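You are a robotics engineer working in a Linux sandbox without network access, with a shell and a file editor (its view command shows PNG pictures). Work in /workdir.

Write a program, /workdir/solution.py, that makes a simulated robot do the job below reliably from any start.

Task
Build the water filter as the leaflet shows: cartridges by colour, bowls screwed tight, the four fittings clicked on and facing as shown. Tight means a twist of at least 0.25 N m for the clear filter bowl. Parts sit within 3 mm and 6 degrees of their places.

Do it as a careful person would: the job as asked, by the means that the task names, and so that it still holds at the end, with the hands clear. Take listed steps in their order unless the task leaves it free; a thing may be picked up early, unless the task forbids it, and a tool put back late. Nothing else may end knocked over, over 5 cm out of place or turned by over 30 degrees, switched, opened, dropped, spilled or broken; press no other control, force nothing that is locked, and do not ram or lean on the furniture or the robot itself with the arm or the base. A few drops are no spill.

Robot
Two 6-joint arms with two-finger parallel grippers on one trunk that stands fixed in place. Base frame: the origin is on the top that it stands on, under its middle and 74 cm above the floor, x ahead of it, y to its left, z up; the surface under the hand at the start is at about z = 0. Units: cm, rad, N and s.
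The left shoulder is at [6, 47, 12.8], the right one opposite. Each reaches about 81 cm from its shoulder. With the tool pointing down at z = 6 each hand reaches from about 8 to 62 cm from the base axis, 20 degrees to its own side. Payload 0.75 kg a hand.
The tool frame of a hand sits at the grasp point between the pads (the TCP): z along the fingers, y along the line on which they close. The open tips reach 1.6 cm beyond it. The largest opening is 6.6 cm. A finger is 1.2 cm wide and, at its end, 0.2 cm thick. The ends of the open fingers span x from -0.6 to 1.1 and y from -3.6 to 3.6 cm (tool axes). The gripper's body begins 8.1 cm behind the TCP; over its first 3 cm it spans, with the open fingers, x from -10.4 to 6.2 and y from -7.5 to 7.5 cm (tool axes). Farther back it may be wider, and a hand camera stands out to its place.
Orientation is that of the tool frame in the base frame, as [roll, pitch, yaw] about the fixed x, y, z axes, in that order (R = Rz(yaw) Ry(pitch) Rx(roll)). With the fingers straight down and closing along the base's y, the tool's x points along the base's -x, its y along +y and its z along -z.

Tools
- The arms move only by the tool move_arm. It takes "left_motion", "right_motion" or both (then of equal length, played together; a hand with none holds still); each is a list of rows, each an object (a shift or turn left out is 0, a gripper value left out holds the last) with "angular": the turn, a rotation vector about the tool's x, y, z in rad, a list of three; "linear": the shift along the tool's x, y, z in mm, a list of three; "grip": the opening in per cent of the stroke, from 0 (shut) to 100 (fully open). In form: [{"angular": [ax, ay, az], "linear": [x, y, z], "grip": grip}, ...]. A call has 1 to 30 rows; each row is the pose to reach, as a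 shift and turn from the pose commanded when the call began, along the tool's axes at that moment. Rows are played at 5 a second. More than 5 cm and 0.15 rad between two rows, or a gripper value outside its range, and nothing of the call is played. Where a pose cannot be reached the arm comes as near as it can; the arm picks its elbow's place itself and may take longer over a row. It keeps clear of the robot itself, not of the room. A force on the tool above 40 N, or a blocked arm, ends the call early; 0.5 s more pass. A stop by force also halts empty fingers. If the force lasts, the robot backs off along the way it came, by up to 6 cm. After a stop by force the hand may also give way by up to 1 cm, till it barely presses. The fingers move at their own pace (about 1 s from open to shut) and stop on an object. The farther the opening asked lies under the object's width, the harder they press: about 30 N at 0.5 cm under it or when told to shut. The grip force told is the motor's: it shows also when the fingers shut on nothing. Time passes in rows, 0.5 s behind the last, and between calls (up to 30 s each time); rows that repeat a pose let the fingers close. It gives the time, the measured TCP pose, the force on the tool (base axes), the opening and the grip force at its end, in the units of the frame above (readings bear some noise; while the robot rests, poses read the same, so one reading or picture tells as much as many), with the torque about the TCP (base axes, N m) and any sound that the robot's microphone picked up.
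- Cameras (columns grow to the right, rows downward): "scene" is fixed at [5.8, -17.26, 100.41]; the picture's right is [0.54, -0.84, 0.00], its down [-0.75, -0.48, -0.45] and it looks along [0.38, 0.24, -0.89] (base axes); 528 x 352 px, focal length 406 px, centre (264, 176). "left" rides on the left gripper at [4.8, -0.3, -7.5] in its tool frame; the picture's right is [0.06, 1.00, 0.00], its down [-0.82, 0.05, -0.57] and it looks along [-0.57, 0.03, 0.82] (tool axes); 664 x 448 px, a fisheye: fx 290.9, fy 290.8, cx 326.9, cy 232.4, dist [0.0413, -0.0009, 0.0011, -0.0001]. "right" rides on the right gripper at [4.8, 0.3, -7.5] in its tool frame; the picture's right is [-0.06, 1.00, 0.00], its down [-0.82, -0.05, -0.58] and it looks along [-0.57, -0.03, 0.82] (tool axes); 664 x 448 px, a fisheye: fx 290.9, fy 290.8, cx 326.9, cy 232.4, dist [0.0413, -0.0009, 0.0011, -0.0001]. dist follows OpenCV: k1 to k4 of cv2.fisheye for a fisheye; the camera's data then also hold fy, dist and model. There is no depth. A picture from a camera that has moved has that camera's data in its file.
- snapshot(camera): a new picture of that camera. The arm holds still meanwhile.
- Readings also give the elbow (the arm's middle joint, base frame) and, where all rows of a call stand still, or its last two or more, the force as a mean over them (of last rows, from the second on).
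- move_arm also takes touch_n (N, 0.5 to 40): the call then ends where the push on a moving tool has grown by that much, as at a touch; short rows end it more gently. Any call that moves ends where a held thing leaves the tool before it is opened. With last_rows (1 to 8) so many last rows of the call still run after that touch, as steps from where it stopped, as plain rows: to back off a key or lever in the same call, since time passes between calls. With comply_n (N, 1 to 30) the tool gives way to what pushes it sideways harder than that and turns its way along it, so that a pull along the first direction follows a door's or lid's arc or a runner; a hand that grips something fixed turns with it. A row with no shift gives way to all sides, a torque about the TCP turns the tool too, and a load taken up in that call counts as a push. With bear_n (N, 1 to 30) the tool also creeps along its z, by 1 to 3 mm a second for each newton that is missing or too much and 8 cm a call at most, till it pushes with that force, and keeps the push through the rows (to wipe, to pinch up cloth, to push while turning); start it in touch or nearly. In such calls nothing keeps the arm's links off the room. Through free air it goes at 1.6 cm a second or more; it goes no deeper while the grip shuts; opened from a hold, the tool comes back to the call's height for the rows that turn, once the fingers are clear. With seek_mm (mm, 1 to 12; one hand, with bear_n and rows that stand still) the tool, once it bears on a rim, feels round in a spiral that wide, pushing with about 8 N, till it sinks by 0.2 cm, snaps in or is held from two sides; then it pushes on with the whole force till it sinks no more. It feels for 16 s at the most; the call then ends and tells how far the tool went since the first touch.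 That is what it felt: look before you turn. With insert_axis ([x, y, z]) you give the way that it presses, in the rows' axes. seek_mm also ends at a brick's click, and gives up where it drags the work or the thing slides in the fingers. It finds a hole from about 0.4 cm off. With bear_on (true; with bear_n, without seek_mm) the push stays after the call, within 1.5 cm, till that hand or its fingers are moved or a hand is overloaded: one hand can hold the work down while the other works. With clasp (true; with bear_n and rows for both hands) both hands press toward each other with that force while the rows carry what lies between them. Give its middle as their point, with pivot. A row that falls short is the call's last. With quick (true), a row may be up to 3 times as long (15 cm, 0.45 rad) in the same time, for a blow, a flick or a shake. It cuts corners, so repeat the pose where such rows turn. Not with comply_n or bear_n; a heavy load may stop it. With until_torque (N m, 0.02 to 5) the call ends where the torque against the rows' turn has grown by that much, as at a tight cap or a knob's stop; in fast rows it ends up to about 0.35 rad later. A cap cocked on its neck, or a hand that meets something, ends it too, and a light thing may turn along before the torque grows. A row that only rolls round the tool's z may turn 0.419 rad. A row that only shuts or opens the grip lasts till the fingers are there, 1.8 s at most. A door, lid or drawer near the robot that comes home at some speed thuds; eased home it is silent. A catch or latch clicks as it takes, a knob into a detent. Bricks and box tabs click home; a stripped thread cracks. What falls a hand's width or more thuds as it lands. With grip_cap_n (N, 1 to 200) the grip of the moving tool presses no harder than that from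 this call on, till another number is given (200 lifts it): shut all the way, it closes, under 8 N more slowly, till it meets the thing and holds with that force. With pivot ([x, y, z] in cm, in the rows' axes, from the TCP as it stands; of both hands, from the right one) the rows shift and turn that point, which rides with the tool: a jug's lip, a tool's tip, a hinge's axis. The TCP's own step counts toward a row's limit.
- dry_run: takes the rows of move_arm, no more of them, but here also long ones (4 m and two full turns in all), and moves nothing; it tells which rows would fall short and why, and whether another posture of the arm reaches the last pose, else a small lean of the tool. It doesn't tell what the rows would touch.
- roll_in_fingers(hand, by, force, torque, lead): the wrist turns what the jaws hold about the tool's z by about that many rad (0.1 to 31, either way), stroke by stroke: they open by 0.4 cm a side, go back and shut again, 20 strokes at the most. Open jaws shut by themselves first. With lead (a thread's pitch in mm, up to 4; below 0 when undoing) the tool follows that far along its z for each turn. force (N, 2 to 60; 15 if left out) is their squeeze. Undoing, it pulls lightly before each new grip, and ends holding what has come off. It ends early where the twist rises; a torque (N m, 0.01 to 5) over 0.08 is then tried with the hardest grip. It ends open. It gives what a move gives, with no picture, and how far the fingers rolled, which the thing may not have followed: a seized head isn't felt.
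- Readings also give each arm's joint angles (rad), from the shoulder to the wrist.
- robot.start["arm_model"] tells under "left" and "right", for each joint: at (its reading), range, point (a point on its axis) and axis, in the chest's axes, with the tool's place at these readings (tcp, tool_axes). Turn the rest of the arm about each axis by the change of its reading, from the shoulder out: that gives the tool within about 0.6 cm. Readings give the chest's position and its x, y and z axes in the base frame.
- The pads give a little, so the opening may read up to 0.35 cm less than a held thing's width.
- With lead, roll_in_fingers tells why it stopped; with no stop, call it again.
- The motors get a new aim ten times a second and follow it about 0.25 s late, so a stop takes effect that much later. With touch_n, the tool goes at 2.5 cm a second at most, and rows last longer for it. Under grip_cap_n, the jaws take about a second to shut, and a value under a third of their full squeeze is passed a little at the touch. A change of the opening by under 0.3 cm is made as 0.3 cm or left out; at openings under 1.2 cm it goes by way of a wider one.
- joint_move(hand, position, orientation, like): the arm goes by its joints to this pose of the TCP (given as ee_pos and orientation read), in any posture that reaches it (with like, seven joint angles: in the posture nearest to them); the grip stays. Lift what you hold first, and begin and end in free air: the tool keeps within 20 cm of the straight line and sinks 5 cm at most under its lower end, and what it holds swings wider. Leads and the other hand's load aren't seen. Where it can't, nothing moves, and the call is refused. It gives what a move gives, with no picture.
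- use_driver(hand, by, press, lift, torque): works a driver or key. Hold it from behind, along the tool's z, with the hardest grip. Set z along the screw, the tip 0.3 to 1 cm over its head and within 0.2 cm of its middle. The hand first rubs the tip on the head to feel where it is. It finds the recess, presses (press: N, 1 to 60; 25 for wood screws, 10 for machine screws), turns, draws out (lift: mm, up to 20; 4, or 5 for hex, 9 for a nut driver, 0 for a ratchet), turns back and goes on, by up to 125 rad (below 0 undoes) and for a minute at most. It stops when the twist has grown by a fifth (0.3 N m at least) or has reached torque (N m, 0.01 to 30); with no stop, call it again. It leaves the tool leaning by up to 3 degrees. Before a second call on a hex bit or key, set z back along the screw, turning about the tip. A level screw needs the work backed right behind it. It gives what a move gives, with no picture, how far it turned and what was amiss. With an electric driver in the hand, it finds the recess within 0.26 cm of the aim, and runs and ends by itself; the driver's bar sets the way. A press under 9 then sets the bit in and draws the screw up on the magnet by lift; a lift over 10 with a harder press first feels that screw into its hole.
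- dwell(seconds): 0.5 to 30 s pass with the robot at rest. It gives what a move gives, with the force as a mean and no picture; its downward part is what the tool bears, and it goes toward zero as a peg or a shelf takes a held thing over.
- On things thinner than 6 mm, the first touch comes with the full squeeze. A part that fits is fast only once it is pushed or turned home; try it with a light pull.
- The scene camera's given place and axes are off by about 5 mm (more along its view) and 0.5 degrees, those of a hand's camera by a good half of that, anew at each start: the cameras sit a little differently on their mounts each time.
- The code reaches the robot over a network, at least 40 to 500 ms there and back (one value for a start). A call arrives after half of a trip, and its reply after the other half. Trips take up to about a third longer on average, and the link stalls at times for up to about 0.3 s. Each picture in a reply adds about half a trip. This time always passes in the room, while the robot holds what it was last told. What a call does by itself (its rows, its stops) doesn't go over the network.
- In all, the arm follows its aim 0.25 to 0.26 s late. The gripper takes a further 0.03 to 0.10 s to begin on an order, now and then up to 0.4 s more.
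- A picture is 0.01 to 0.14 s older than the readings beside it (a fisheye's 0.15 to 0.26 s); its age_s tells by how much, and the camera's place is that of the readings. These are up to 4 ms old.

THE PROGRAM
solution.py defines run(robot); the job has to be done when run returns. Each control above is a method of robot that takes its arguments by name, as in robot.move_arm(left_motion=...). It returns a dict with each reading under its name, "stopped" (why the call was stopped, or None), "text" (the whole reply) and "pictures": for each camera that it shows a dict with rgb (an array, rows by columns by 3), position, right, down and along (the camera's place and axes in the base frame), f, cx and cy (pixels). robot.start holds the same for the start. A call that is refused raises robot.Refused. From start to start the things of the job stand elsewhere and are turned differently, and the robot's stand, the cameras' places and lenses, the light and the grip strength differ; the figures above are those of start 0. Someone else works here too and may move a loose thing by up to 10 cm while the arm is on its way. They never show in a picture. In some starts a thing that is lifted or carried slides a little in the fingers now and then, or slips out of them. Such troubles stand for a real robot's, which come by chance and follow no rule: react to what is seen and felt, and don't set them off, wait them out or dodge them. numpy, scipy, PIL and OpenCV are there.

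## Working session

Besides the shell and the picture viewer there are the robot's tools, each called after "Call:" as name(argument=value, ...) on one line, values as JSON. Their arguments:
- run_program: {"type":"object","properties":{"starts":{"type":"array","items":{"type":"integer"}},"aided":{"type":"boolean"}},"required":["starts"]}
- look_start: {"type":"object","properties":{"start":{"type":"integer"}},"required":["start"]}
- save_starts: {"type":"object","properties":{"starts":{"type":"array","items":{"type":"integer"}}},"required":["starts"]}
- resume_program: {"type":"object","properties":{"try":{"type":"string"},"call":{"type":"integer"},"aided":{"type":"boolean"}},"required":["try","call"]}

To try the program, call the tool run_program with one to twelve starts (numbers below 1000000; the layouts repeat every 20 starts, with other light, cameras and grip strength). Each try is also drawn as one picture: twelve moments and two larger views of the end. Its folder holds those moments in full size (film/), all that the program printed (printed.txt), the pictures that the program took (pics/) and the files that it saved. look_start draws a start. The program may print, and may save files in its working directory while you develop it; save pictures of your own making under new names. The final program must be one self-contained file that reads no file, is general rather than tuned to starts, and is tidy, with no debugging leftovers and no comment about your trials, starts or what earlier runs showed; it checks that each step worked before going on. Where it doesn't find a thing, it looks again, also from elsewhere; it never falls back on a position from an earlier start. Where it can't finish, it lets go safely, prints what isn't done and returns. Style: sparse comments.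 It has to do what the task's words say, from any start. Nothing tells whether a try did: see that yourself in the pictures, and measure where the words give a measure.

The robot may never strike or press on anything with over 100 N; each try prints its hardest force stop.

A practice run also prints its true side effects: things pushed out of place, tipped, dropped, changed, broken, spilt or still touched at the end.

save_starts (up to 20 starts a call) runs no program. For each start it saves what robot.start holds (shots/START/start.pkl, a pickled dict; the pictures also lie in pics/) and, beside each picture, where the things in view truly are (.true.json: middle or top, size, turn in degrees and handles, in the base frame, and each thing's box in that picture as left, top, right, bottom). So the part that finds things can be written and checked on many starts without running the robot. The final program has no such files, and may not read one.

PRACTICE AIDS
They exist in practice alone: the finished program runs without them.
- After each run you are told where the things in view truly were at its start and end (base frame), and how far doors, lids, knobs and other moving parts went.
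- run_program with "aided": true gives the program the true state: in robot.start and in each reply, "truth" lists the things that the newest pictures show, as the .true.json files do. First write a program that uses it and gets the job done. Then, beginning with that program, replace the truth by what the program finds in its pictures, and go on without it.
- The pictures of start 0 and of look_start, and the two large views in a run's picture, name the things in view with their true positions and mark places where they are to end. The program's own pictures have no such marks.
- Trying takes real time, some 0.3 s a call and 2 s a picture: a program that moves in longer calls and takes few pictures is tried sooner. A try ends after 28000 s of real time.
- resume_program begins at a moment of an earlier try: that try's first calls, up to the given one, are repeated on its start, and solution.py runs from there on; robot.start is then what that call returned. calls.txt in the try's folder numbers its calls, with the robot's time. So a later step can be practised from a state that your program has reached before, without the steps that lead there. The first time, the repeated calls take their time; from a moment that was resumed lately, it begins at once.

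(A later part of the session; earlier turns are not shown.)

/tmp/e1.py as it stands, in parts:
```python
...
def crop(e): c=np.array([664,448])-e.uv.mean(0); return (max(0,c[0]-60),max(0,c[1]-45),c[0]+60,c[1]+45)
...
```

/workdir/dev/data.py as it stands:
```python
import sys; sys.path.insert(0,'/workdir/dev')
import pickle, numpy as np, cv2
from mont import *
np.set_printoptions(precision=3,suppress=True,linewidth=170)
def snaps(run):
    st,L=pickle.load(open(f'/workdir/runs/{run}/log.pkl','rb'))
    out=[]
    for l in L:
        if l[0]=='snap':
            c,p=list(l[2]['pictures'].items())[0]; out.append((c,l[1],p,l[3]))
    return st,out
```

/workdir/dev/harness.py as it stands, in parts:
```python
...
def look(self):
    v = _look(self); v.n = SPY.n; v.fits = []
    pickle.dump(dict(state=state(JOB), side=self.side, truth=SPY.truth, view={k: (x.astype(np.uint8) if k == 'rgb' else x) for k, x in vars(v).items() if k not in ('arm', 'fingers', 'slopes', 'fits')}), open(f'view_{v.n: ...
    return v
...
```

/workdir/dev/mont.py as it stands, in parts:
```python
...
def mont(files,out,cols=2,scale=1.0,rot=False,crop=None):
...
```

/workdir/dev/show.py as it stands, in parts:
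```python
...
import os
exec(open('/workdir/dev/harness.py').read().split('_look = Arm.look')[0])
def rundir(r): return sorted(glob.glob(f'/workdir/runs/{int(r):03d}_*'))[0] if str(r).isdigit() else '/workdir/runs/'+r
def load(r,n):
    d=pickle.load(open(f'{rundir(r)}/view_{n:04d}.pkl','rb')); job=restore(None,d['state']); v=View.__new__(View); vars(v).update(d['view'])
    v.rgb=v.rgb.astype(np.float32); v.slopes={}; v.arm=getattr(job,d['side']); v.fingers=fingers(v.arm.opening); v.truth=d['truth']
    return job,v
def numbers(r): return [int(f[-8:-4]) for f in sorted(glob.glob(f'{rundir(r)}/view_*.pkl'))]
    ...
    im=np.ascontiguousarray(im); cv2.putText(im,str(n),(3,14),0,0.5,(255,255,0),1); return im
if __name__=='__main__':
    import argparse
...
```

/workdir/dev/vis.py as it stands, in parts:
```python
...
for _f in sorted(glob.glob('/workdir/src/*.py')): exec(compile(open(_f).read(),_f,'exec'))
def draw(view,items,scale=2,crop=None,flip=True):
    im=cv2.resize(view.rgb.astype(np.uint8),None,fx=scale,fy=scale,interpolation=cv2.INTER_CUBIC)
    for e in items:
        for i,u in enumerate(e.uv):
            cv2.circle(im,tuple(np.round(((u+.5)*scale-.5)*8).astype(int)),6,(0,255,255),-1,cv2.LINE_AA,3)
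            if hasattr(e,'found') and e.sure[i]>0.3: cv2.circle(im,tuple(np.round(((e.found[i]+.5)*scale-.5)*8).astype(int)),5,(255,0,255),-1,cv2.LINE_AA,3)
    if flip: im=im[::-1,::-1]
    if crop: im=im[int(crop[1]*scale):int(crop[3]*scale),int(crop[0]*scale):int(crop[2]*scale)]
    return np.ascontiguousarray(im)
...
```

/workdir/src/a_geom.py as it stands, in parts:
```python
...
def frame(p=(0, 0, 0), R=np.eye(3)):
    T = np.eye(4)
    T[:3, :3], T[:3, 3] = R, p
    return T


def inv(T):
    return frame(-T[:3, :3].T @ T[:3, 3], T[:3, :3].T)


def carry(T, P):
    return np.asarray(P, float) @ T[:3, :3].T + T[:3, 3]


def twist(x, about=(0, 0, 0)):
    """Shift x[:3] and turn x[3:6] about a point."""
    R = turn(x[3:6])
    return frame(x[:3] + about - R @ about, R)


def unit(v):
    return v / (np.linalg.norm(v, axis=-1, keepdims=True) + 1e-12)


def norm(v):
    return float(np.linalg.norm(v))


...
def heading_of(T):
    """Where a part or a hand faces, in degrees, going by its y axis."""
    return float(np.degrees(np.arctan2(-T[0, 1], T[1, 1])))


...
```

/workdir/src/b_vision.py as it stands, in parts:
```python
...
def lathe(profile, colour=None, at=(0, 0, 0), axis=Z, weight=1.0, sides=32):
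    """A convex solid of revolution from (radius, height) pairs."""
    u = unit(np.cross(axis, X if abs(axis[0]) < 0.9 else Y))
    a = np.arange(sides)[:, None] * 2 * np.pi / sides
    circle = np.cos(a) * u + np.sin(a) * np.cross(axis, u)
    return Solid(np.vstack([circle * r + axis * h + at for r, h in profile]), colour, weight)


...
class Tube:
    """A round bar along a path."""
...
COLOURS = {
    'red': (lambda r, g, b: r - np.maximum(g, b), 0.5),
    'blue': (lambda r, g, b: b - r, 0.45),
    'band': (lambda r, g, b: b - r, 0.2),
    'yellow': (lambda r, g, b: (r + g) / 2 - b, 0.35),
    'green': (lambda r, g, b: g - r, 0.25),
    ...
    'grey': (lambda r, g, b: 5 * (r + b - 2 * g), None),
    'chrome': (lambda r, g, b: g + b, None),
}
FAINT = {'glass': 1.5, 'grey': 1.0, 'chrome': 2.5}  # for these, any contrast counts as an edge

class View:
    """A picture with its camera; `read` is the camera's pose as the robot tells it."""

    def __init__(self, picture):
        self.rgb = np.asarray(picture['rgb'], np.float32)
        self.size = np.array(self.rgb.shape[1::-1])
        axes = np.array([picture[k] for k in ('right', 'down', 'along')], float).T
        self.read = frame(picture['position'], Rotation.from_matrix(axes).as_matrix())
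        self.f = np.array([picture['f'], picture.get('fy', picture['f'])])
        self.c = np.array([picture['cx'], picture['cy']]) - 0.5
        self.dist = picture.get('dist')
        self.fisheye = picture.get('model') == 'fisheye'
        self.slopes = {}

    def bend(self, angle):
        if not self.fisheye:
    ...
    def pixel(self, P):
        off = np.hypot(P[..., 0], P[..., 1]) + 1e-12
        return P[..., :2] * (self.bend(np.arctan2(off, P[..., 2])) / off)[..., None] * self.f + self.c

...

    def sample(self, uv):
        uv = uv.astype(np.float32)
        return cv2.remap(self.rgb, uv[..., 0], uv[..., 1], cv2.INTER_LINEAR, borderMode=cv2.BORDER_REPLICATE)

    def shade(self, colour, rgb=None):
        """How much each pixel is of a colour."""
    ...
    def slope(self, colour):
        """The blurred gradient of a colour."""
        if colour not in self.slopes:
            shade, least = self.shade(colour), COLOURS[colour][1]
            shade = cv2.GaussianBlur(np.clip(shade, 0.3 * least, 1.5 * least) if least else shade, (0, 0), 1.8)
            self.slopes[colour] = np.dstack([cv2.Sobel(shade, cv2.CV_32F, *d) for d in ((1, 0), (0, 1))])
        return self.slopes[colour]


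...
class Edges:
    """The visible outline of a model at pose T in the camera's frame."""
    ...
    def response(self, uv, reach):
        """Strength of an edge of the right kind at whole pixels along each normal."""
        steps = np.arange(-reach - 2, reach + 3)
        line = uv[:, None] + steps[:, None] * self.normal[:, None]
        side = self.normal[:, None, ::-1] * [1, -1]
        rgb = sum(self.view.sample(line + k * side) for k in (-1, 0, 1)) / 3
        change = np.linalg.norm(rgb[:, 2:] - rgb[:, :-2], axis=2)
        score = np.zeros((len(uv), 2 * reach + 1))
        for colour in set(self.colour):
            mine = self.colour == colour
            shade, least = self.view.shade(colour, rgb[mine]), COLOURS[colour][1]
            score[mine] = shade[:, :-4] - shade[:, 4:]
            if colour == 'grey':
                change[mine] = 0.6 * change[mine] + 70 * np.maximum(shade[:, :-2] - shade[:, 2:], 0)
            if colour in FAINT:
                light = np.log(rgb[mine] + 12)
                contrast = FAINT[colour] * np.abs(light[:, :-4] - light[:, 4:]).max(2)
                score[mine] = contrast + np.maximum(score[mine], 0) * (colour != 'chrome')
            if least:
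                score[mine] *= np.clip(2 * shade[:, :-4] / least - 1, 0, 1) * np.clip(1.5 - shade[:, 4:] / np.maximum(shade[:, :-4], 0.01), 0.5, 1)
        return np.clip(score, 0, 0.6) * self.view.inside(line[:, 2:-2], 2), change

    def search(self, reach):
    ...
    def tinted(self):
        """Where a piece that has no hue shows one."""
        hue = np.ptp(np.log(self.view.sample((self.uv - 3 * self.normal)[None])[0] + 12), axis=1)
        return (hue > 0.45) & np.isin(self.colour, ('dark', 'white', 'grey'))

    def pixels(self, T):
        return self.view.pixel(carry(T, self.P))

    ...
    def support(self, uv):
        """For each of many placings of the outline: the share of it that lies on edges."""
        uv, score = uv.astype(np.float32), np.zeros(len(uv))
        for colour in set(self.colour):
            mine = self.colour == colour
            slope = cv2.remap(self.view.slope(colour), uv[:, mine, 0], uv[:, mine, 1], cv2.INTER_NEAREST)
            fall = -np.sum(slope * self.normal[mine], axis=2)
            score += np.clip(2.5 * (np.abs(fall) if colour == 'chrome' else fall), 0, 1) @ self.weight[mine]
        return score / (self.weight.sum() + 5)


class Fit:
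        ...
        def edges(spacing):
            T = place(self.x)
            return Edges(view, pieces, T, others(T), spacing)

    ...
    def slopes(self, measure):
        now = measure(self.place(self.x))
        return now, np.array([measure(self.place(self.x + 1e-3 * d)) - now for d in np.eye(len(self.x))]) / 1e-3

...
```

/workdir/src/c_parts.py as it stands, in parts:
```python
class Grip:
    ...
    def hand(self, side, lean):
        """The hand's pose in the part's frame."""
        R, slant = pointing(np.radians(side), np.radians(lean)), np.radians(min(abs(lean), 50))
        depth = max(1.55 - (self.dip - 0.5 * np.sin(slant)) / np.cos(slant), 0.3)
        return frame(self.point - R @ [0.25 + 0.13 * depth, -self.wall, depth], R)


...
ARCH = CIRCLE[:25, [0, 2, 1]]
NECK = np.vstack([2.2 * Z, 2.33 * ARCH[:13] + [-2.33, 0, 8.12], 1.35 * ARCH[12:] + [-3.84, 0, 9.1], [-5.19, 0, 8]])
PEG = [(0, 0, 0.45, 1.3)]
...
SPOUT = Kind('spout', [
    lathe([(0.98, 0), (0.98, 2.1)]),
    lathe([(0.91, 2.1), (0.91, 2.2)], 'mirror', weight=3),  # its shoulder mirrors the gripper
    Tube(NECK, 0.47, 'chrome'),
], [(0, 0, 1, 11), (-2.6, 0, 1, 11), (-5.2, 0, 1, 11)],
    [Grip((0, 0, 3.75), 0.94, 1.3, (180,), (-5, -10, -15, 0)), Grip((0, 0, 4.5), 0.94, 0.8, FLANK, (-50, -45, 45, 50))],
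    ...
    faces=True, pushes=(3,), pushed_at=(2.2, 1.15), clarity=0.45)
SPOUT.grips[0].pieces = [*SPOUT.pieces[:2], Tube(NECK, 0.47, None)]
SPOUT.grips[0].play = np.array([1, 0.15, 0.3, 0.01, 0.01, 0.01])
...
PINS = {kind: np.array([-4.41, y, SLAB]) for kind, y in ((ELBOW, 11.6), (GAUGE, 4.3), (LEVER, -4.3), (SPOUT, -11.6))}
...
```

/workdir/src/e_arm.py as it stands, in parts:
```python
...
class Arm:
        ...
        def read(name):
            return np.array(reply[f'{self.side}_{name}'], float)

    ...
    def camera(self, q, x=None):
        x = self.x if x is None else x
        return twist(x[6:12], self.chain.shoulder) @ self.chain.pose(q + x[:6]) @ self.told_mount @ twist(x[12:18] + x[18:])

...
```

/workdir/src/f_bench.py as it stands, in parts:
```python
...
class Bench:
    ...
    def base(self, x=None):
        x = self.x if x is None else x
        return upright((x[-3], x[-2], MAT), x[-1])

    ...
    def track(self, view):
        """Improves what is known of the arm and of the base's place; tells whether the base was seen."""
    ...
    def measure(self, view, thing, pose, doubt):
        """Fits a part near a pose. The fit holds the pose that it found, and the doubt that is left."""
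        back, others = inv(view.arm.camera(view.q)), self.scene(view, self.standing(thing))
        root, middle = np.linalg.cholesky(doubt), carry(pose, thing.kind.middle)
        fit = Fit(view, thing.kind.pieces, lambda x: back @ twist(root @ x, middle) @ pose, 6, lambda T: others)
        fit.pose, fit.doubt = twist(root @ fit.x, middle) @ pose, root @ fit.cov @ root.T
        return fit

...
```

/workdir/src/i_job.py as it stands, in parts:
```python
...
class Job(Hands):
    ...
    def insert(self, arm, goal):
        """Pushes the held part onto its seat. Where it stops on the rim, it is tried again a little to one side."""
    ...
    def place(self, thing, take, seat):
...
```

View /workdir/v/a.png

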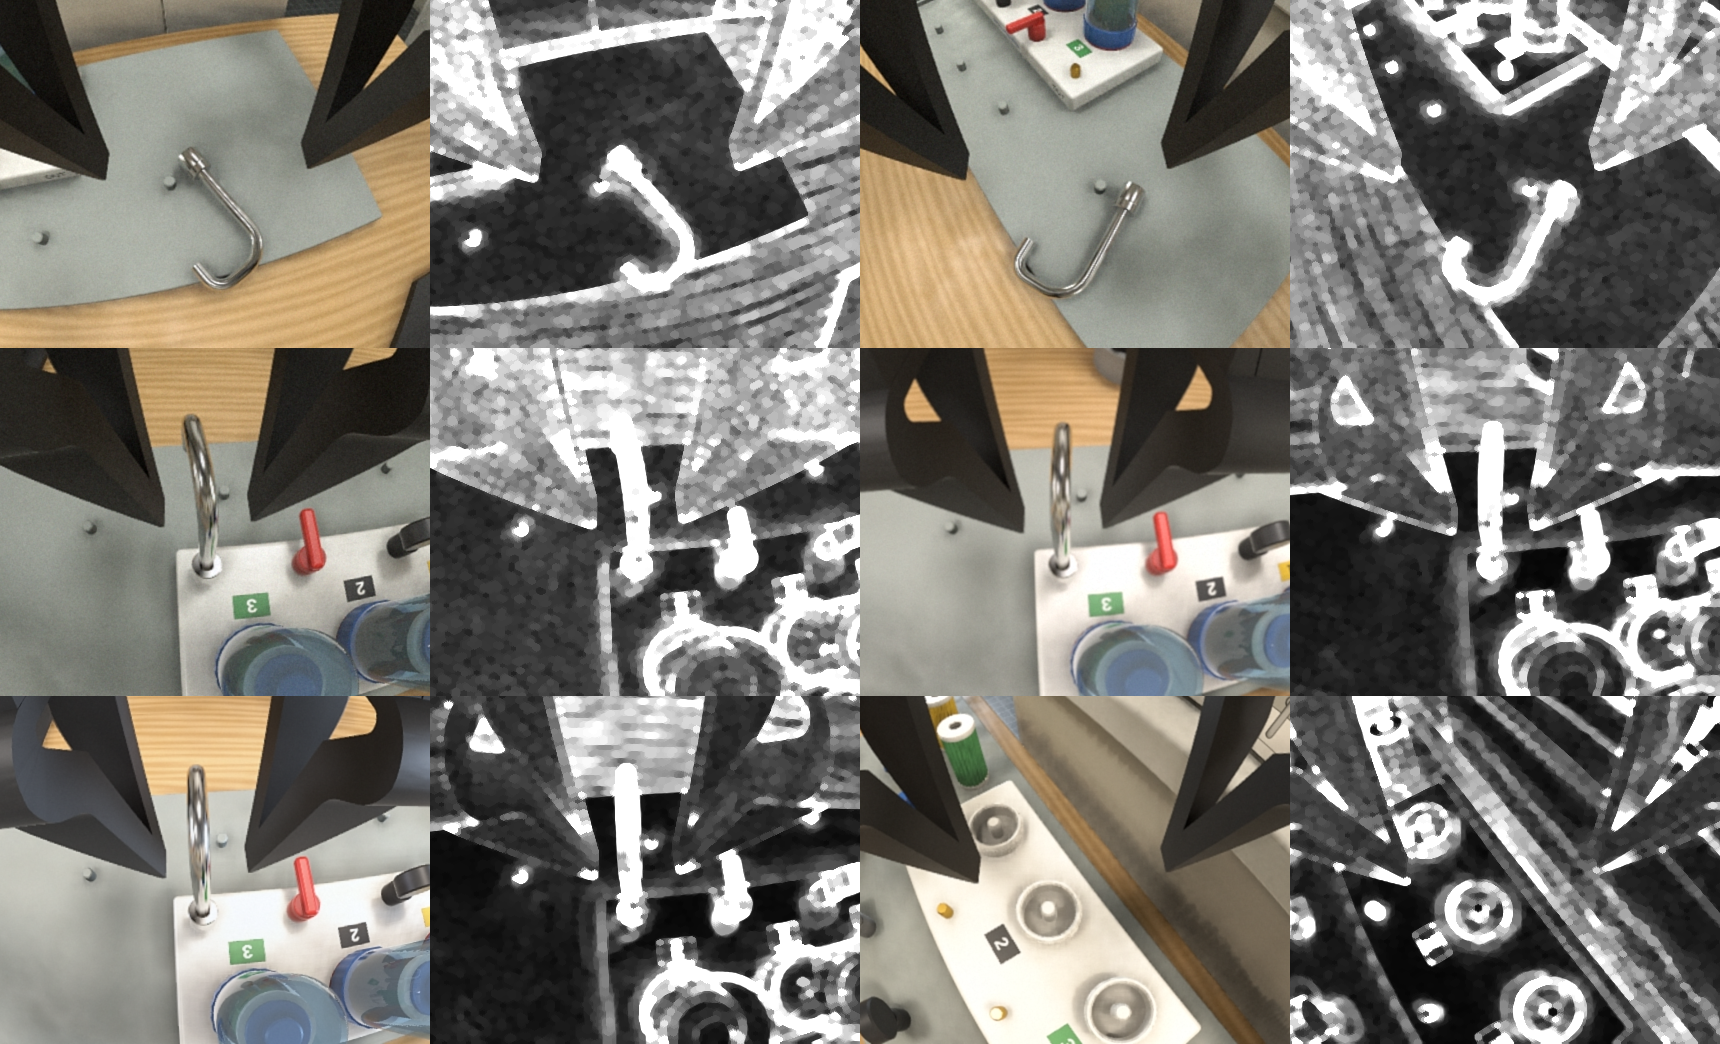

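```bash
cd /workdir; cp -r src v/src_031; python3 - <<'E'
import re
p='/workdir/src/b_vision.py'; s=open(p).read()
s=s.replace("""    'chrome': (lambda r, g, b: g + b, None),
""","""    'chrome': (lambda r, g, b: g, None),
""")
s=s.replace("""        self.slopes = {}

    def bend""","""        self.slopes, self.busy = {}, busy(self.shade('chrome'))

    def bend""")
s=s.replace('''class View:
''','''def gradient(picture, blur):
    picture = cv2.GaussianBlur(picture, (0, 0), blur)
    return np.dstack([cv2.Sobel(picture, cv2.CV_32F, *d) for d in ((1, 0), (0, 1))])


def busy(light):
    """Where a picture is full of highlights, as it is on chrome."""
    share = np.clip(2.5 * np.linalg.norm(gradient(light, 0.8), axis=2) - 0.25, 0, 1)
    for step, size in ((cv2.MORPH_CLOSE, 5), (cv2.MORPH_OPEN, 7), (cv2.MORPH_ERODE, 3)):
        share = cv2.morphologyEx(share, step, cv2.getStructuringElement(cv2.MORPH_ELLIPSE, (size, size)))
    return share


def sample(picture, uv):
    uv = uv.astype(np.float32)
    return cv2.remap(picture, uv[..., 0], uv[..., 1], cv2.INTER_LINEAR, borderMode=cv2.BORDER_REPLICATE)


class View:
''')
s=s.replace('''    def sample(self, uv):
        uv = uv.astype(np.float32)
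        return cv2.remap(self.rgb, uv[..., 0], uv[..., 1], cv2.INTER_LINEAR, borderMode=cv2.BORDER_REPLICATE)

''','')
s=s.replace('''            shade, least = self.shade(colour), COLOURS[colour][1]
            shade = cv2.GaussianBlur(np.clip(shade, 0.3 * least, 1.5 * least) if least else shade, (0, 0), 1.8)
            self.slopes[colour] = np.dstack([cv2.Sobel(shade, cv2.CV_32F, *d) for d in ((1, 0), (0, 1))])
''','''            shade, least = 0.4 * self.busy if colour == 'chrome' else self.shade(colour), COLOURS[colour][1]
            self.slopes[colour] = gradient(np.clip(shade, 0.3 * least, 1.5 * least) if least else shade, 1.8)
''')
s=s.replace("rgb = sum(self.view.sample(line + k * side) for k in (-1, 0, 1)) / 3","rgb = sum(sample(self.view.rgb, line + k * side) for k in (-1, 0, 1)) / 3")
s=s.replace("""                score[mine] = contrast + np.maximum(score[mine], 0) * (colour != 'chrome')
""","""                score[mine] = contrast + np.maximum(score[mine], 0)
            if colour == 'chrome':
                outside = sample(self.view.busy, line[mine, 4:] + 2 * self.normal[mine, None])
                score[mine] = np.minimum(contrast, 0.6) * (1 - 0.85 * outside)
""")
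s=s.replace("self.view.sample((self.uv - 3 * self.normal)[None])","sample(self.view.rgb, (self.uv - 3 * self.normal)[None])")
s=s.replace("""            score += np.clip(2.5 * (np.abs(fall) if colour == 'chrome' else fall), 0, 1) @ self.weight[mine]""","""            score += np.clip(2.5 * fall, 0, 1) @ self.weight[mine]""")
open(p,'w').write(s)
p='/workdir/dev/show.py'; s=open(p).read()
s=s.replace("v.slopes={};","v.slopes={}; v.busy=busy(v.shade('chrome'));")
s+='''
def draw(v,fits,scale=1.0,crop=None,text=''):
    im=cv2.resize((255*(v.rgb/255)**0.8).astype(np.uint8),None,fx=scale,fy=scale,interpolation=cv2.INTER_CUBIC if scale>1 else cv2.INTER_AREA)
    for f in fits:
        if len(f.good):
            for u,g in zip(f.edges.pixels(f.place(f.x)),f.good): cv2.circle(im,tuple(np.round(((u+.5)*scale-.5)*8).astype(int)),6,(0,255,0) if g else (255,0,255),-1,cv2.LINE_AA,3)
    im=im[::-1,::-1]
    if crop: im=im[int(crop[1]*scale):int(crop[3]*scale),int(crop[0]*scale):int(crop[2]*scale)]
    im=np.ascontiguousarray(im); cv2.putText(im,text,(3,14),0,0.45,(255,255,0),1); return im
'''
i=s.index("if __name__"); j=s.index("\ndef draw")
s=s[:i]+s[j+1:]+s[i:j]
open(p,'w').write(s)
p='/workdir/dev/harness.py'; s=open(p).read()
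s=s.replace("('arm', 'fingers', 'slopes', 'fits')","('arm', 'fingers', 'slopes', 'fits', 'busy')"); open(p,'w').write(s)
E
head -12 dev/vis.py; cat > /tmp/e.py <<'E'
import sys; sys.path.insert(0,'/workdir/dev')
from show import *
truth={8:3,9:-3,10:-3,11:11,12:-2,13:-5,14:2,15:-3,16:0,17:2,18:-2,19:1}
ims=[]
for s in truth:
    r=f'031_start{s}'; out=[]
    for n in numbers(r)[-(4 if s not in (12,19) else 1):]:
        job,v=load(r,n); job.track(v); t=next(t for t in job.things if t.kind is SPOUT); S=job.base()@frame(PINS[SPOUT])
        f=job.measure(v,t,S,np.diag(np.array([0.05,0.05,0.12,0.01,0.01,0.1])**2)); off=inv(S)@f.pose
        out.append(f'{n} z{v.arm.hand()[2,3]:.0f} {f.share:.2f} {heading_of(off):5.1f}+-{57*np.sqrt(f.doubt[5,5]):.1f}')
        if v.arm.hand()[2,3]>14: ims.append(draw(v,[f],1.5,(250,120,420,380),f'{s} {heading_of(off):.1f}'))
    print(s,truth[s],' | '.join(out))
mont(ims,'/workdir/v/a.png',cols=5)
E
python3 /tmp/e.py
```

```text
import sys; sys.path.insert(0,'/workdir/dev')
from data import *
import glob,json,time
for _f in sorted(glob.glob('/workdir/src/*.py')): exec(compile(open(_f).read(),_f,'exec'))
def draw(view,items,scale=2,crop=None,flip=True):
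    im=cv2.resize(view.rgb.astype(np.uint8),None,fx=scale,fy=scale,interpolation=cv2.INTER_CUBIC)
    for e in items:
        for i,u in enumerate(e.uv):
            cv2.circle(im,tuple(np.round(((u+.5)*scale-.5)*8).astype(int)),6,(0,255,255),-1,cv2.LINE_AA,3)
            if hasattr(e,'found') and e.sure[i]>0.3: cv2.circle(im,tuple(np.round(((e.found[i]+.5)*scale-.5)*8).astype(int)),5,(255,0,255),-1,cv2.LINE_AA,3)
    if flip: im=im[::-1,::-1]
    if crop: im=im[int(crop[1]*scale):int(crop[3]*scale),int(crop[0]*scale):int(crop[2]*scale)]
8 3 937 z8 0.67   0.4+-0.9 | 940 z17 0.45   0.1+-0.6 | 944 z8 0.71   0.1+-0.6 | 951 z8 0.75   1.7+-0.5
9 -3 877 z8 0.66  -2.0+-0.8 | 880 z18 0.54  -2.6+-0.4 | 882 z8 0.73  -1.5+-0.5 | 889 z8 0.65  -1.3+-0.4
10 -3 777 z8 0.68   0.3+-1.0 | 780 z17 0.46  -1.5+-0.5 | 782 z9 0.69  -1.4+-0.5 | 789 z9 0.70  -2.3+-0.5
11 11 981 z8 0.66  -0.2+-1.0 | 984 z18 0.31   0.7+-0.7 | 986 z9 0.60   0.1+-0.9 | 991 z9 0.58   0.4+-0.8
12 -2 803 z8 0.68  -0.5+-0.8
13 -5 814 z8 0.63  -0.4+-0.7 | 817 z17 0.44  -2.9+-0.4 | 819 z8 0.67  -1.1+-0.4 | 824 z8 0.71  -3.8+-0.3
14 2 785 z8 0.66  -0.3+-0.9 | 788 z17 0.53   0.5+-0.4 | 790 z8 0.71   0.3+-0.6 | 795 z8 0.68   1.0+-0.5
15 -3 772 z8 0.67  -1.4+-1.1 | 775 z18 0.50  -3.4+-0.5 | 777 z8 0.76  -2.0+-0.8 | 784 z8 0.65  -2.0+-0.5
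16 0 833 z8 0.74  -1.7+-0.9 | 836 z18 0.57  -3.2+-0.5 | 838 z8 0.70  -0.9+-0.8 | 845 z8 0.65  -0.4+-0.5
17 2 768 z8 0.65  -0.5+-0.8 | 771 z17 0.61  -0.9+-0.5 | 773 z8 0.70  -0.5+-0.5 | 780 z8 0.68   0.5+-0.5
18 -2 827 z8 0.72  -0.3+-0.7 | 830 z18 0.54  -1.1+-0.5 | 832 z8 0.71  -0.6+-0.6 | 837 z8 0.72  -1.1+-0.4
19 1 817 z8 0.58   0.0+-1.0
```

View /workdir/v/a.png

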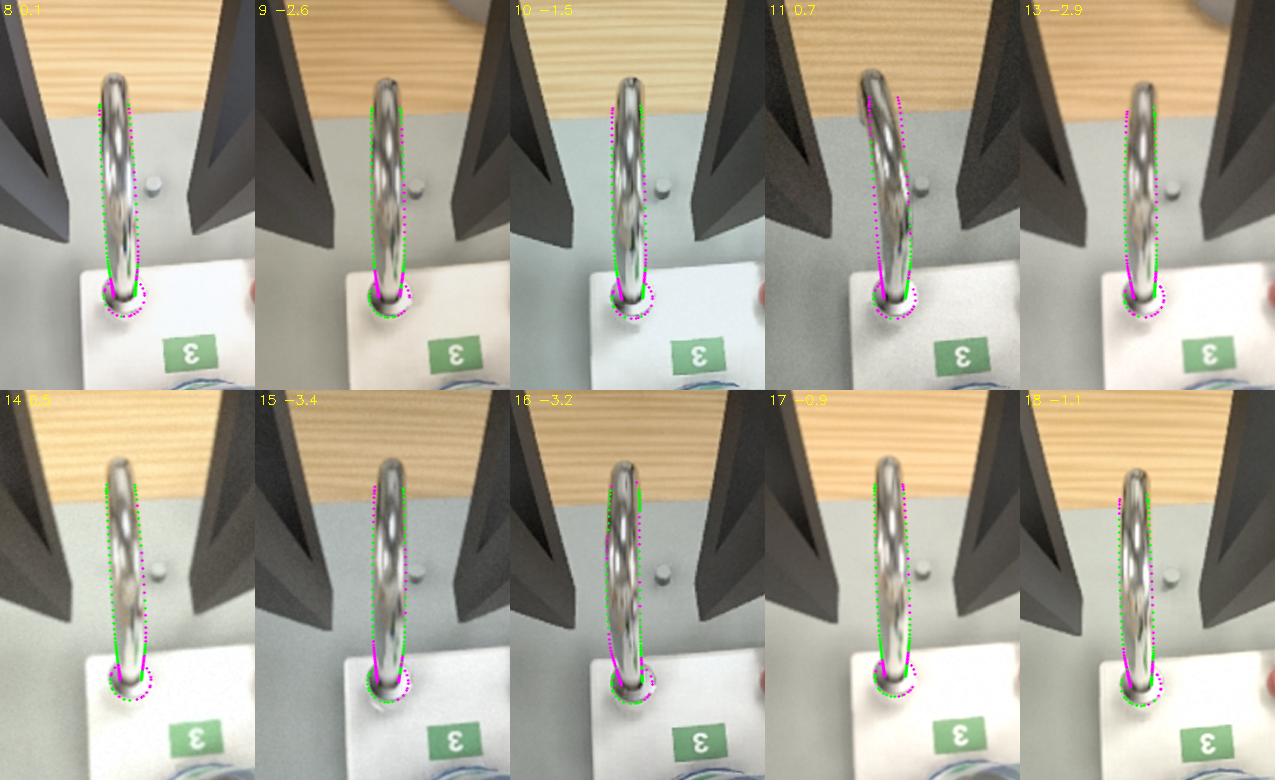

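```bash
cd /workdir; python3 - <<'E'
import sys; sys.path.insert(0,'/workdir/dev')
from show import *
ims=[picture('031_start11',790,2.2,(180,150,400,440),False),picture('031_start11',788,3.2,(280,230,430,430),False),picture('031_start11',984,2.9,(280,140,400,360),False),picture('031_start11',956,1.6,(20,180,370,440),False)]
ims=[np.pad(i,((0,640-i.shape[0]),(0,0),(0,0))) if i.shape[0]<640 else i[:640] for i in ims]
cv2.imwrite('/workdir/v/a.png',np.hstack(ims)[...,::-1])
E
```

```text
(no output)
```

View /workdir/v/a.png

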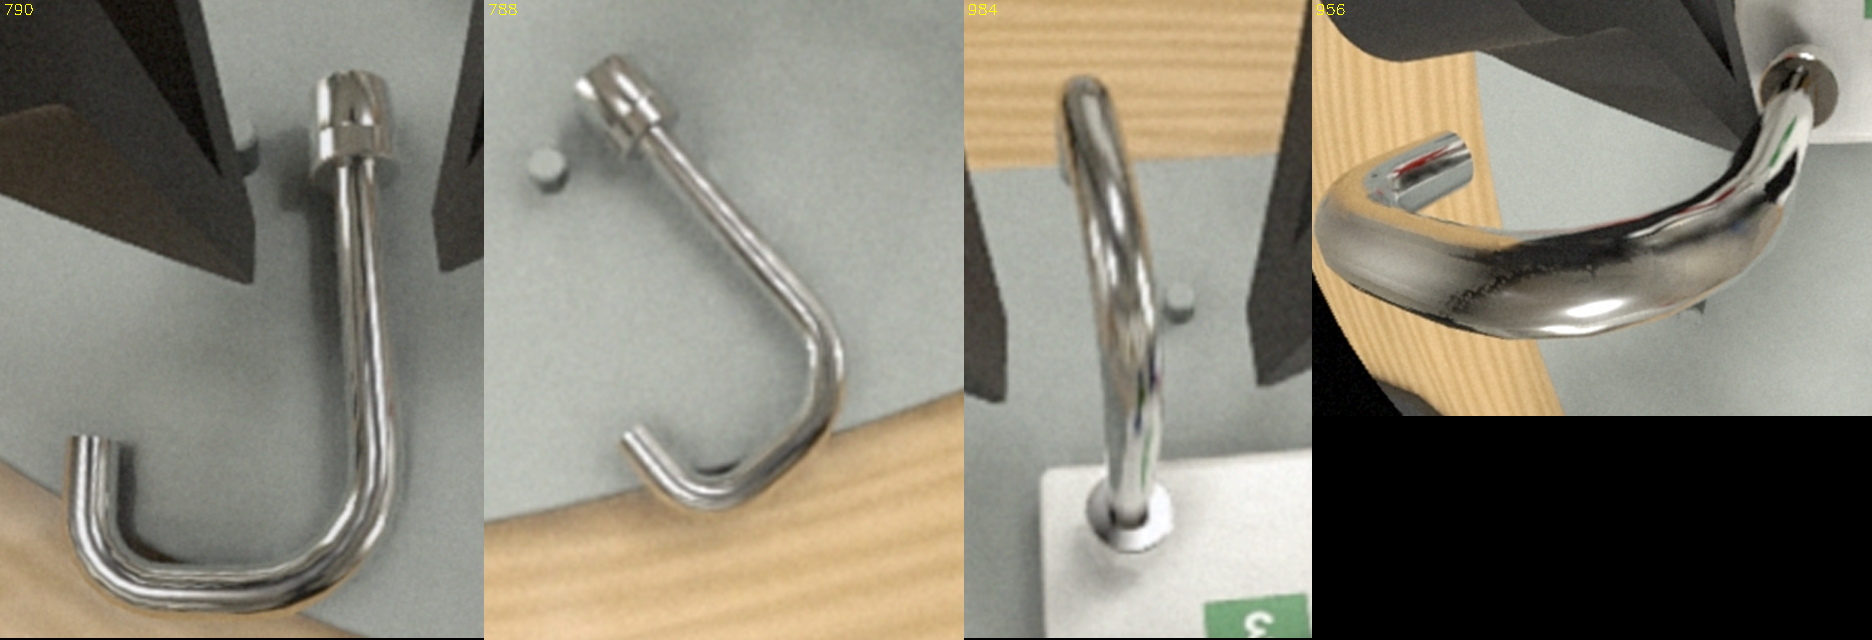

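```bash
cd /workdir; cat > /tmp/f.py <<'E'
import sys; sys.path.insert(0,'/workdir/dev')
from show import *
from scipy.optimize import least_squares
def un(P,s,o,dx=0): return np.array([[663-((x-dx+.5)/s-.5+o[0]),447-((y+.5)/s-.5+o[1])] for x,y in P])
C={790:un([(355,165),(93,438),(357,200),(365,300),(375,400),(377,470),(365,525),(335,565),(290,588),(220,592),(160,587),(120,570),(97,535),(90,490)],2.2,(180,150)),
   788:un([(648,135),(632,432),(700,187),(780,275),(818,325),(827,365),(815,415),(780,457),(745,487),(715,497),(685,485),(655,455)],3.2,(280,230),484)}
V={n:load('031_start11',n) for n in C}
for j,v in V.values(): j.track(v)
def neck(p):
    r1,top,r2,x,z=p
    return np.vstack([2.2*Z,r1*ARCH[:13]+[-r1,0,top-r1],r2*ARCH[12:]+[-x+r2,0,top-r2],[-x,0,z]])
job,v=V[790]; T0=next(t for t in job.things if t.kind is SPOUT).pose
def res(x):
    T=twist(x[:6],T0[:3,3])@T0; path=Tube(neck(x[6:]),0.04,None).path; out=[]
    for n,(j,v) in V.items():
        uv=v.pixel(carry(inv(v.arm.camera(v.q))@T,path)); c=C[n]
        out+=[*(uv[0]-c[0])*0.5,*(uv[-1]-c[1])]; k=np.linalg.norm(uv[None]-c[2:,None],axis=2).argmin(1); t=unit(np.gradient(uv,axis=0))[k]; d=c[2:]-uv[k]; out+=list(t[:,0]*d[:,1]-t[:,1]*d[:,0])
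    out+=[10*(x[7]-10.73),10*(x[9]-5.3)]
    return np.array(out)
r=least_squares(res,np.r_[np.zeros(6),2,10.7,1.4,5.3,8],diff_step=None,x_scale=0.1,method='lm')
print(r.x,np.abs(r.fun).max(),r.fun.std()); T=twist(r.x[:6],T0[:3,3])@T0; print(T,carry(T,neck(r.x[6:])[[0,5,14,-1]]))
pickle.dump((T,r.x[6:]),open('/tmp/sp.pkl','wb'))
ims=[]
for n in (790,788,786,800):
    j,v=load('031_start11',n); j.track(v); P=[lathe([(0.98,0),(0.98,2.1)],'chrome'),Tube(neck(r.x[6:]),0.42,'chrome')]
    e=Edges(v,P,inv(v.arm.camera(v.q))@T); im=cv2.resize(v.rgb.astype(np.uint8),None,fx=2.5,fy=2.5,interpolation=cv2.INTER_CUBIC)
    for u in e.uv: cv2.circle(im,tuple(np.round(((u+.5)*2.5-.5)*8).astype(int)),7,(0,255,0),-1,cv2.LINE_AA,3)
    c=(e.uv.min(0)+e.uv.max(0))/2*2.5; im=np.pad(im,((400,400),(400,400),(0,0))); x,y=(c+400).astype(int); ims.append(im[y-330:y+330,x-230:x+230][::-1,::-1])
cv2.imwrite('/workdir/v/a.png',np.hstack(ims)[...,::-1])
E
python3 /tmp/f.py
```

```text
[ 0.9  -0.31  0.37 -0.02  0.09 -0.02  2.38 10.04  1.61  4.9   8.  ] 12.859239586680843 2.9485682523894337
[[  0.43  -0.12  -0.9   31.96]
 [ -0.9   -0.    -0.43 -26.15]
 [  0.05   0.99  -0.11   3.41]
 [  0.     0.     0.     1.  ]] [[ 29.99 -27.11   3.17]
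 [ 23.9  -29.7    2.46]
 [ 21.56 -27.53   2.19]
 [ 22.69 -25.2    2.33]]
```

View /workdir/v/a.png

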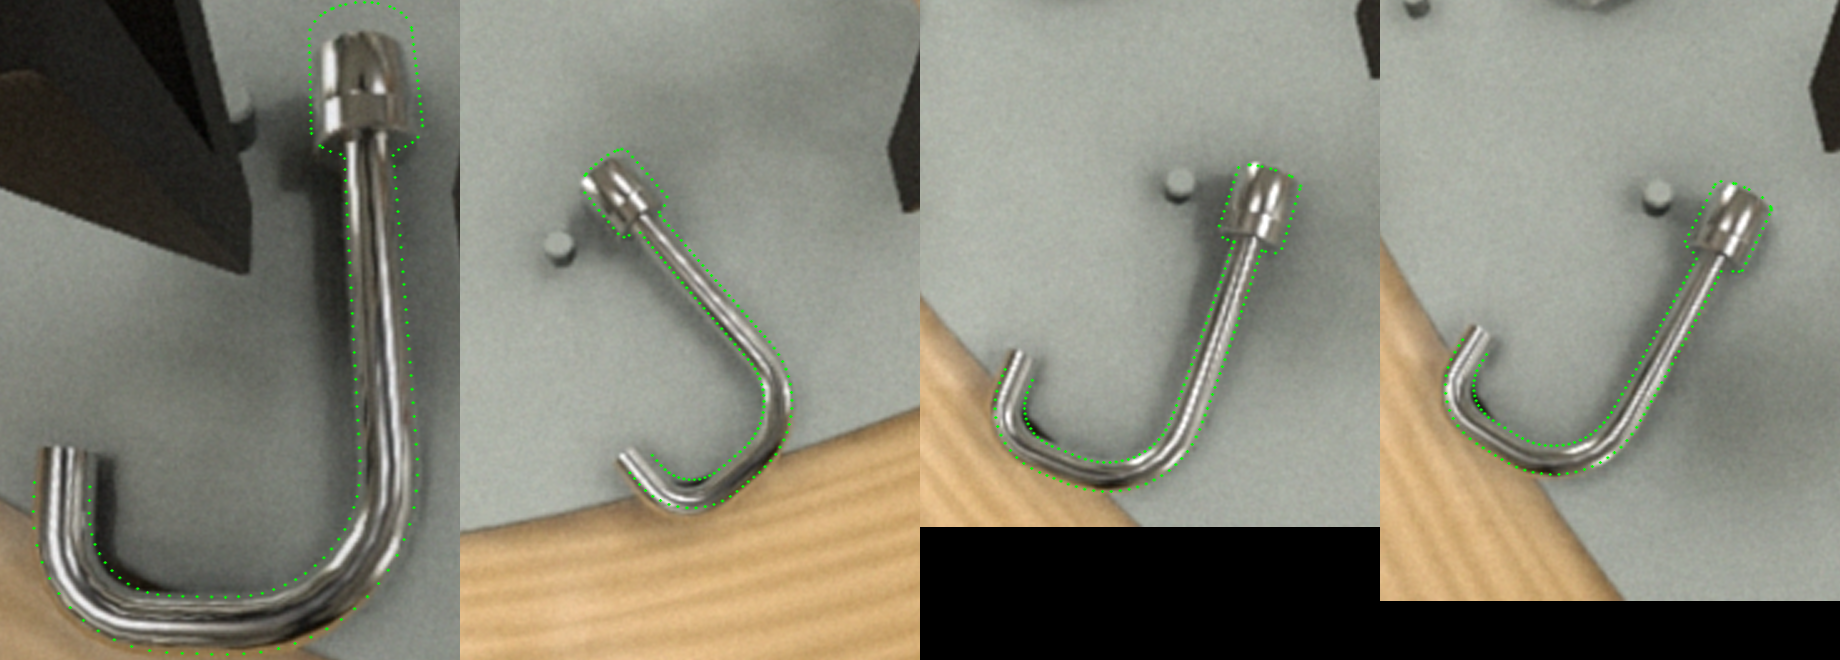

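```bash
cd /workdir; python3 - <<'E'
s=open('/tmp/f.py').read()
s=s.replace("path=Tube(neck(x[6:]),0.04,None).path; out=[]","N=neck(x[6:]); path=np.vstack([a+(b-a)*np.linspace(0,1,12,endpoint=False)[:,None] for a,b in zip(N,N[1:])]+[N[-1:]]); out=[]")
s=s.replace("out+=[10*(x[7]-10.73),10*(x[9]-5.3)]","out+=[3*(x[7]-10.73),3*(x[9]-5.3),*(8*(carry(T,[(0,0,1),(-1,0,10.3),(-5.3,0,8.5)])[:,2]-[1.98,1.45,1.45]))]")
s=s.replace("r=least_squares(res,np.r_[np.zeros(6),2,10.7,1.4,5.3,8],diff_step=None,x_scale=0.1,method='lm')","""r=min((least_squares(res,np.r_[np.r_[1,0,-1,0,0,0]+np.random.randn(6)*[.3,.3,.3,.05,.05,.05],2,10.7,1.4,5.3,7.6]) for _ in range(6)),key=lambda r:r.cost); print(r.fun)""")
open('/tmp/f.py','w').write(s)
E
python3 /tmp/f.py
```

```text
[-0.03 -0.58 -0.46 -0.53  0.36  0.44 -0.45  0.88  0.33 -0.55 -0.25  0.34  1.36  0.01  0.35 -0.78  0.38  0.79  0.97  0.39 -0.99 -1.27 -0.38  0.37  0.31 -0.82 -1.19 -1.5   0.52  1.38 -0.11 -0.23  0.51
  0.09  0.72]
[ 1.55 -0.11 -0.93 -0.01  0.15 -0.01  2.29 10.69  1.52  5.22  7.96] 1.4998743040365508 0.7061333294204233
[[  0.44  -0.06  -0.89  32.62]
 [ -0.9   -0.02  -0.44 -25.95]
 [  0.01   1.    -0.06   2.11]
 [  0.     0.     0.     1.  ]] [[ 30.65 -26.92   1.97]
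 [ 23.94 -29.9    1.51]
 [ 21.41 -27.36   1.42]
 [ 23.18 -24.79   1.57]]
```

View /workdir/v/a.png

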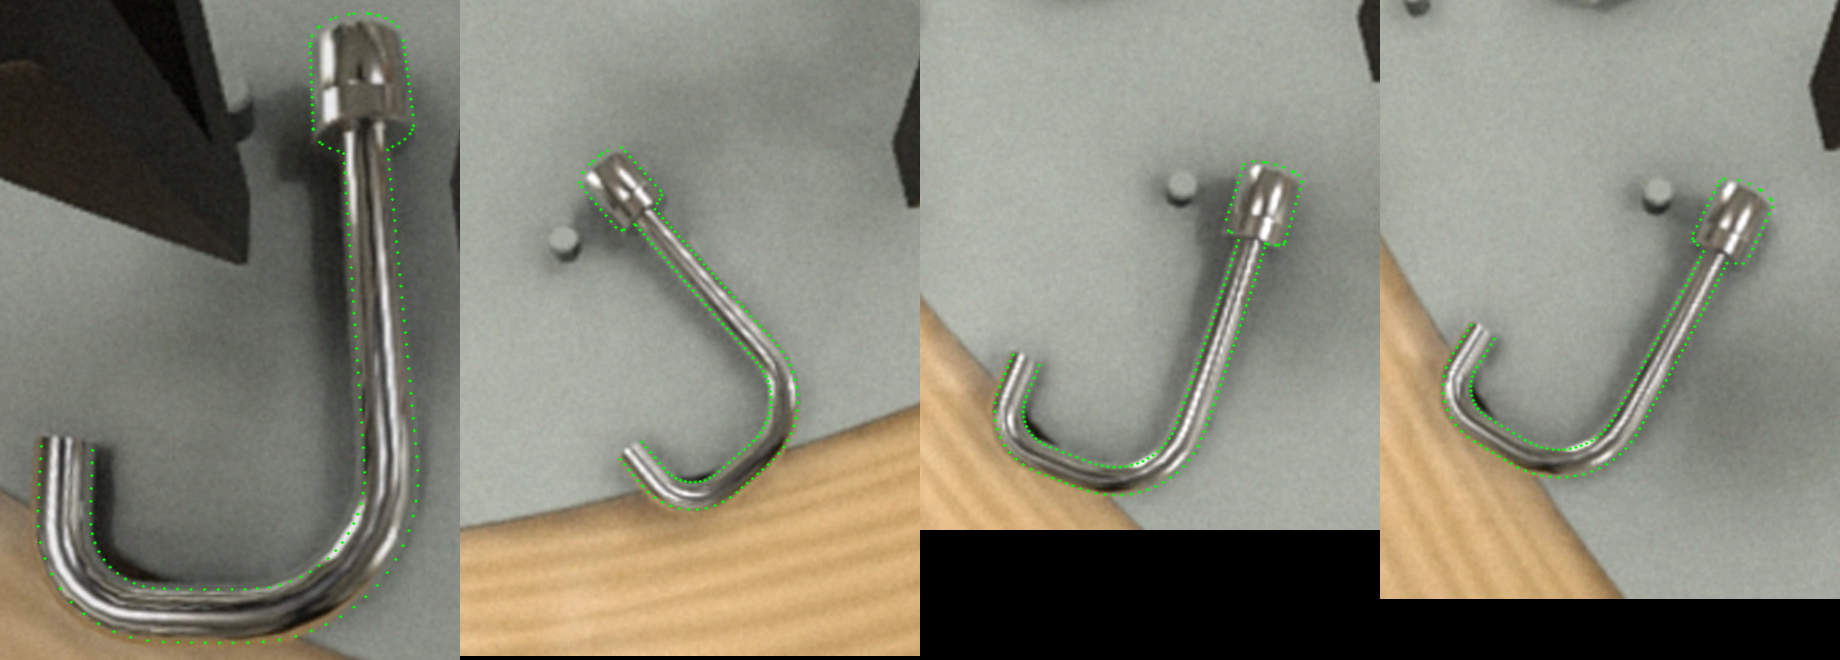

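```bash
cd /workdir; python3 - <<'E'
p='/workdir/src/c_parts.py'; s=open(p).read()
s=s.replace("NECK = np.vstack([2.2 * Z, 2.33 * ARCH[:13] + [-2.33, 0, 8.12], 1.35 * ARCH[12:] + [-3.84, 0, 9.1], [-5.19, 0, 8]])",
"NECK = np.vstack([2.2 * Z, 2.3 * ARCH[:13] + [-2.3, 0, 8.4], 1.5 * ARCH[12:] + [-3.73, 0, 9.2], [-5.23, 0, 8]])")
s=s.replace("""    lathe([(0.98, 0), (0.98, 2.1)]),
    lathe([(0.91, 2.1), (0.91, 2.2)], 'mirror', weight=3),  # its shoulder mirrors the gripper
    Tube(NECK, 0.47, 'chrome'),
""","""    lathe([(0.98, 0), (0.98, 2.1)]),
    Tube(NECK, 0.41, 'chrome'),
""")
s=s.replace("SPOUT.grips[0].pieces = [*SPOUT.pieces[:2], Tube(NECK, 0.47, None)]","# Held from above, the spout shows by its shoulder, which mirrors the gripper.\nSPOUT.grips[0].pieces = [SPOUT.pieces[0], lathe([(0.91, 2.1), (0.91, 2.2)], 'mirror', weight=3), Tube(NECK, 0.47, None)]")
s=s.replace("[(0, 0, 1, 11), (-2.6, 0, 1, 11), (-5.2, 0, 1, 11)]","[(0, 0, 1, 11.2), (-2.6, 0, 1, 11.2), (-5.2, 0, 1, 11.2)]")
open(p,'w').write(s)
E
python3 /tmp/e.py
```

```text
8 3 937 z8 0.82  -0.3+-0.7 | 940 z17 0.70  -0.5+-0.3 | 944 z8 0.78  -0.3+-0.5 | 951 z8 0.48  -0.7+-0.6
9 -3 877 z8 0.71  -2.3+-0.5 | 880 z18 0.54  -2.4+-0.4 | 882 z8 0.68  -3.1+-0.3 | 889 z8 0.41  -2.5+-0.5
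10 -3 777 z8 0.72  -1.3+-0.7 | 780 z17 0.69  -2.3+-0.3 | 782 z9 0.71  -1.7+-0.4 | 789 z9 0.37  -3.1+-0.5
11 11 981 z8 0.48   1.9+-0.9 | 984 z18 0.60   3.6+-0.3 | 986 z9 0.50   2.7+-0.4 | 991 z9 0.34  -0.9+-0.9
12 -2 803 z8 0.40   2.4+-0.3
13 -5 814 z8 0.69  -2.0+-0.7 | 817 z17 0.67  -3.0+-0.3 | 819 z8 0.67  -1.9+-0.4 | 824 z8 0.43  -4.3+-0.3
14 2 785 z8 0.83  -1.0+-0.7 | 788 z17 0.71  -0.1+-0.3 | 790 z8 0.74   0.1+-0.5 | 795 z8 0.43  -1.1+-0.6
15 -3 772 z8 0.70  -2.5+-0.8 | 775 z18 0.52  -3.4+-0.3 | 777 z8 0.75  -2.8+-0.5 | 784 z8 0.43   0.6+-0.3
16 0 833 z8 0.83  -1.9+-0.8 | 836 z18 0.60  -1.0+-0.3 | 838 z8 0.79  -1.5+-0.6 | 845 z8 0.39  -2.4+-0.6
17 2 768 z8 0.68  -1.3+-0.7 | 771 z17 0.67  -0.9+-0.3 | 773 z8 0.73  -1.3+-0.4 | 780 z8 0.44  -0.7+-0.5
18 -2 827 z8 0.78  -1.0+-0.6 | 830 z18 0.69  -1.6+-0.3 | 832 z8 0.73  -2.0+-0.4 | 837 z8 0.38  -2.6+-0.5
19 1 817 z8 0.45  -1.7+-1.1
```

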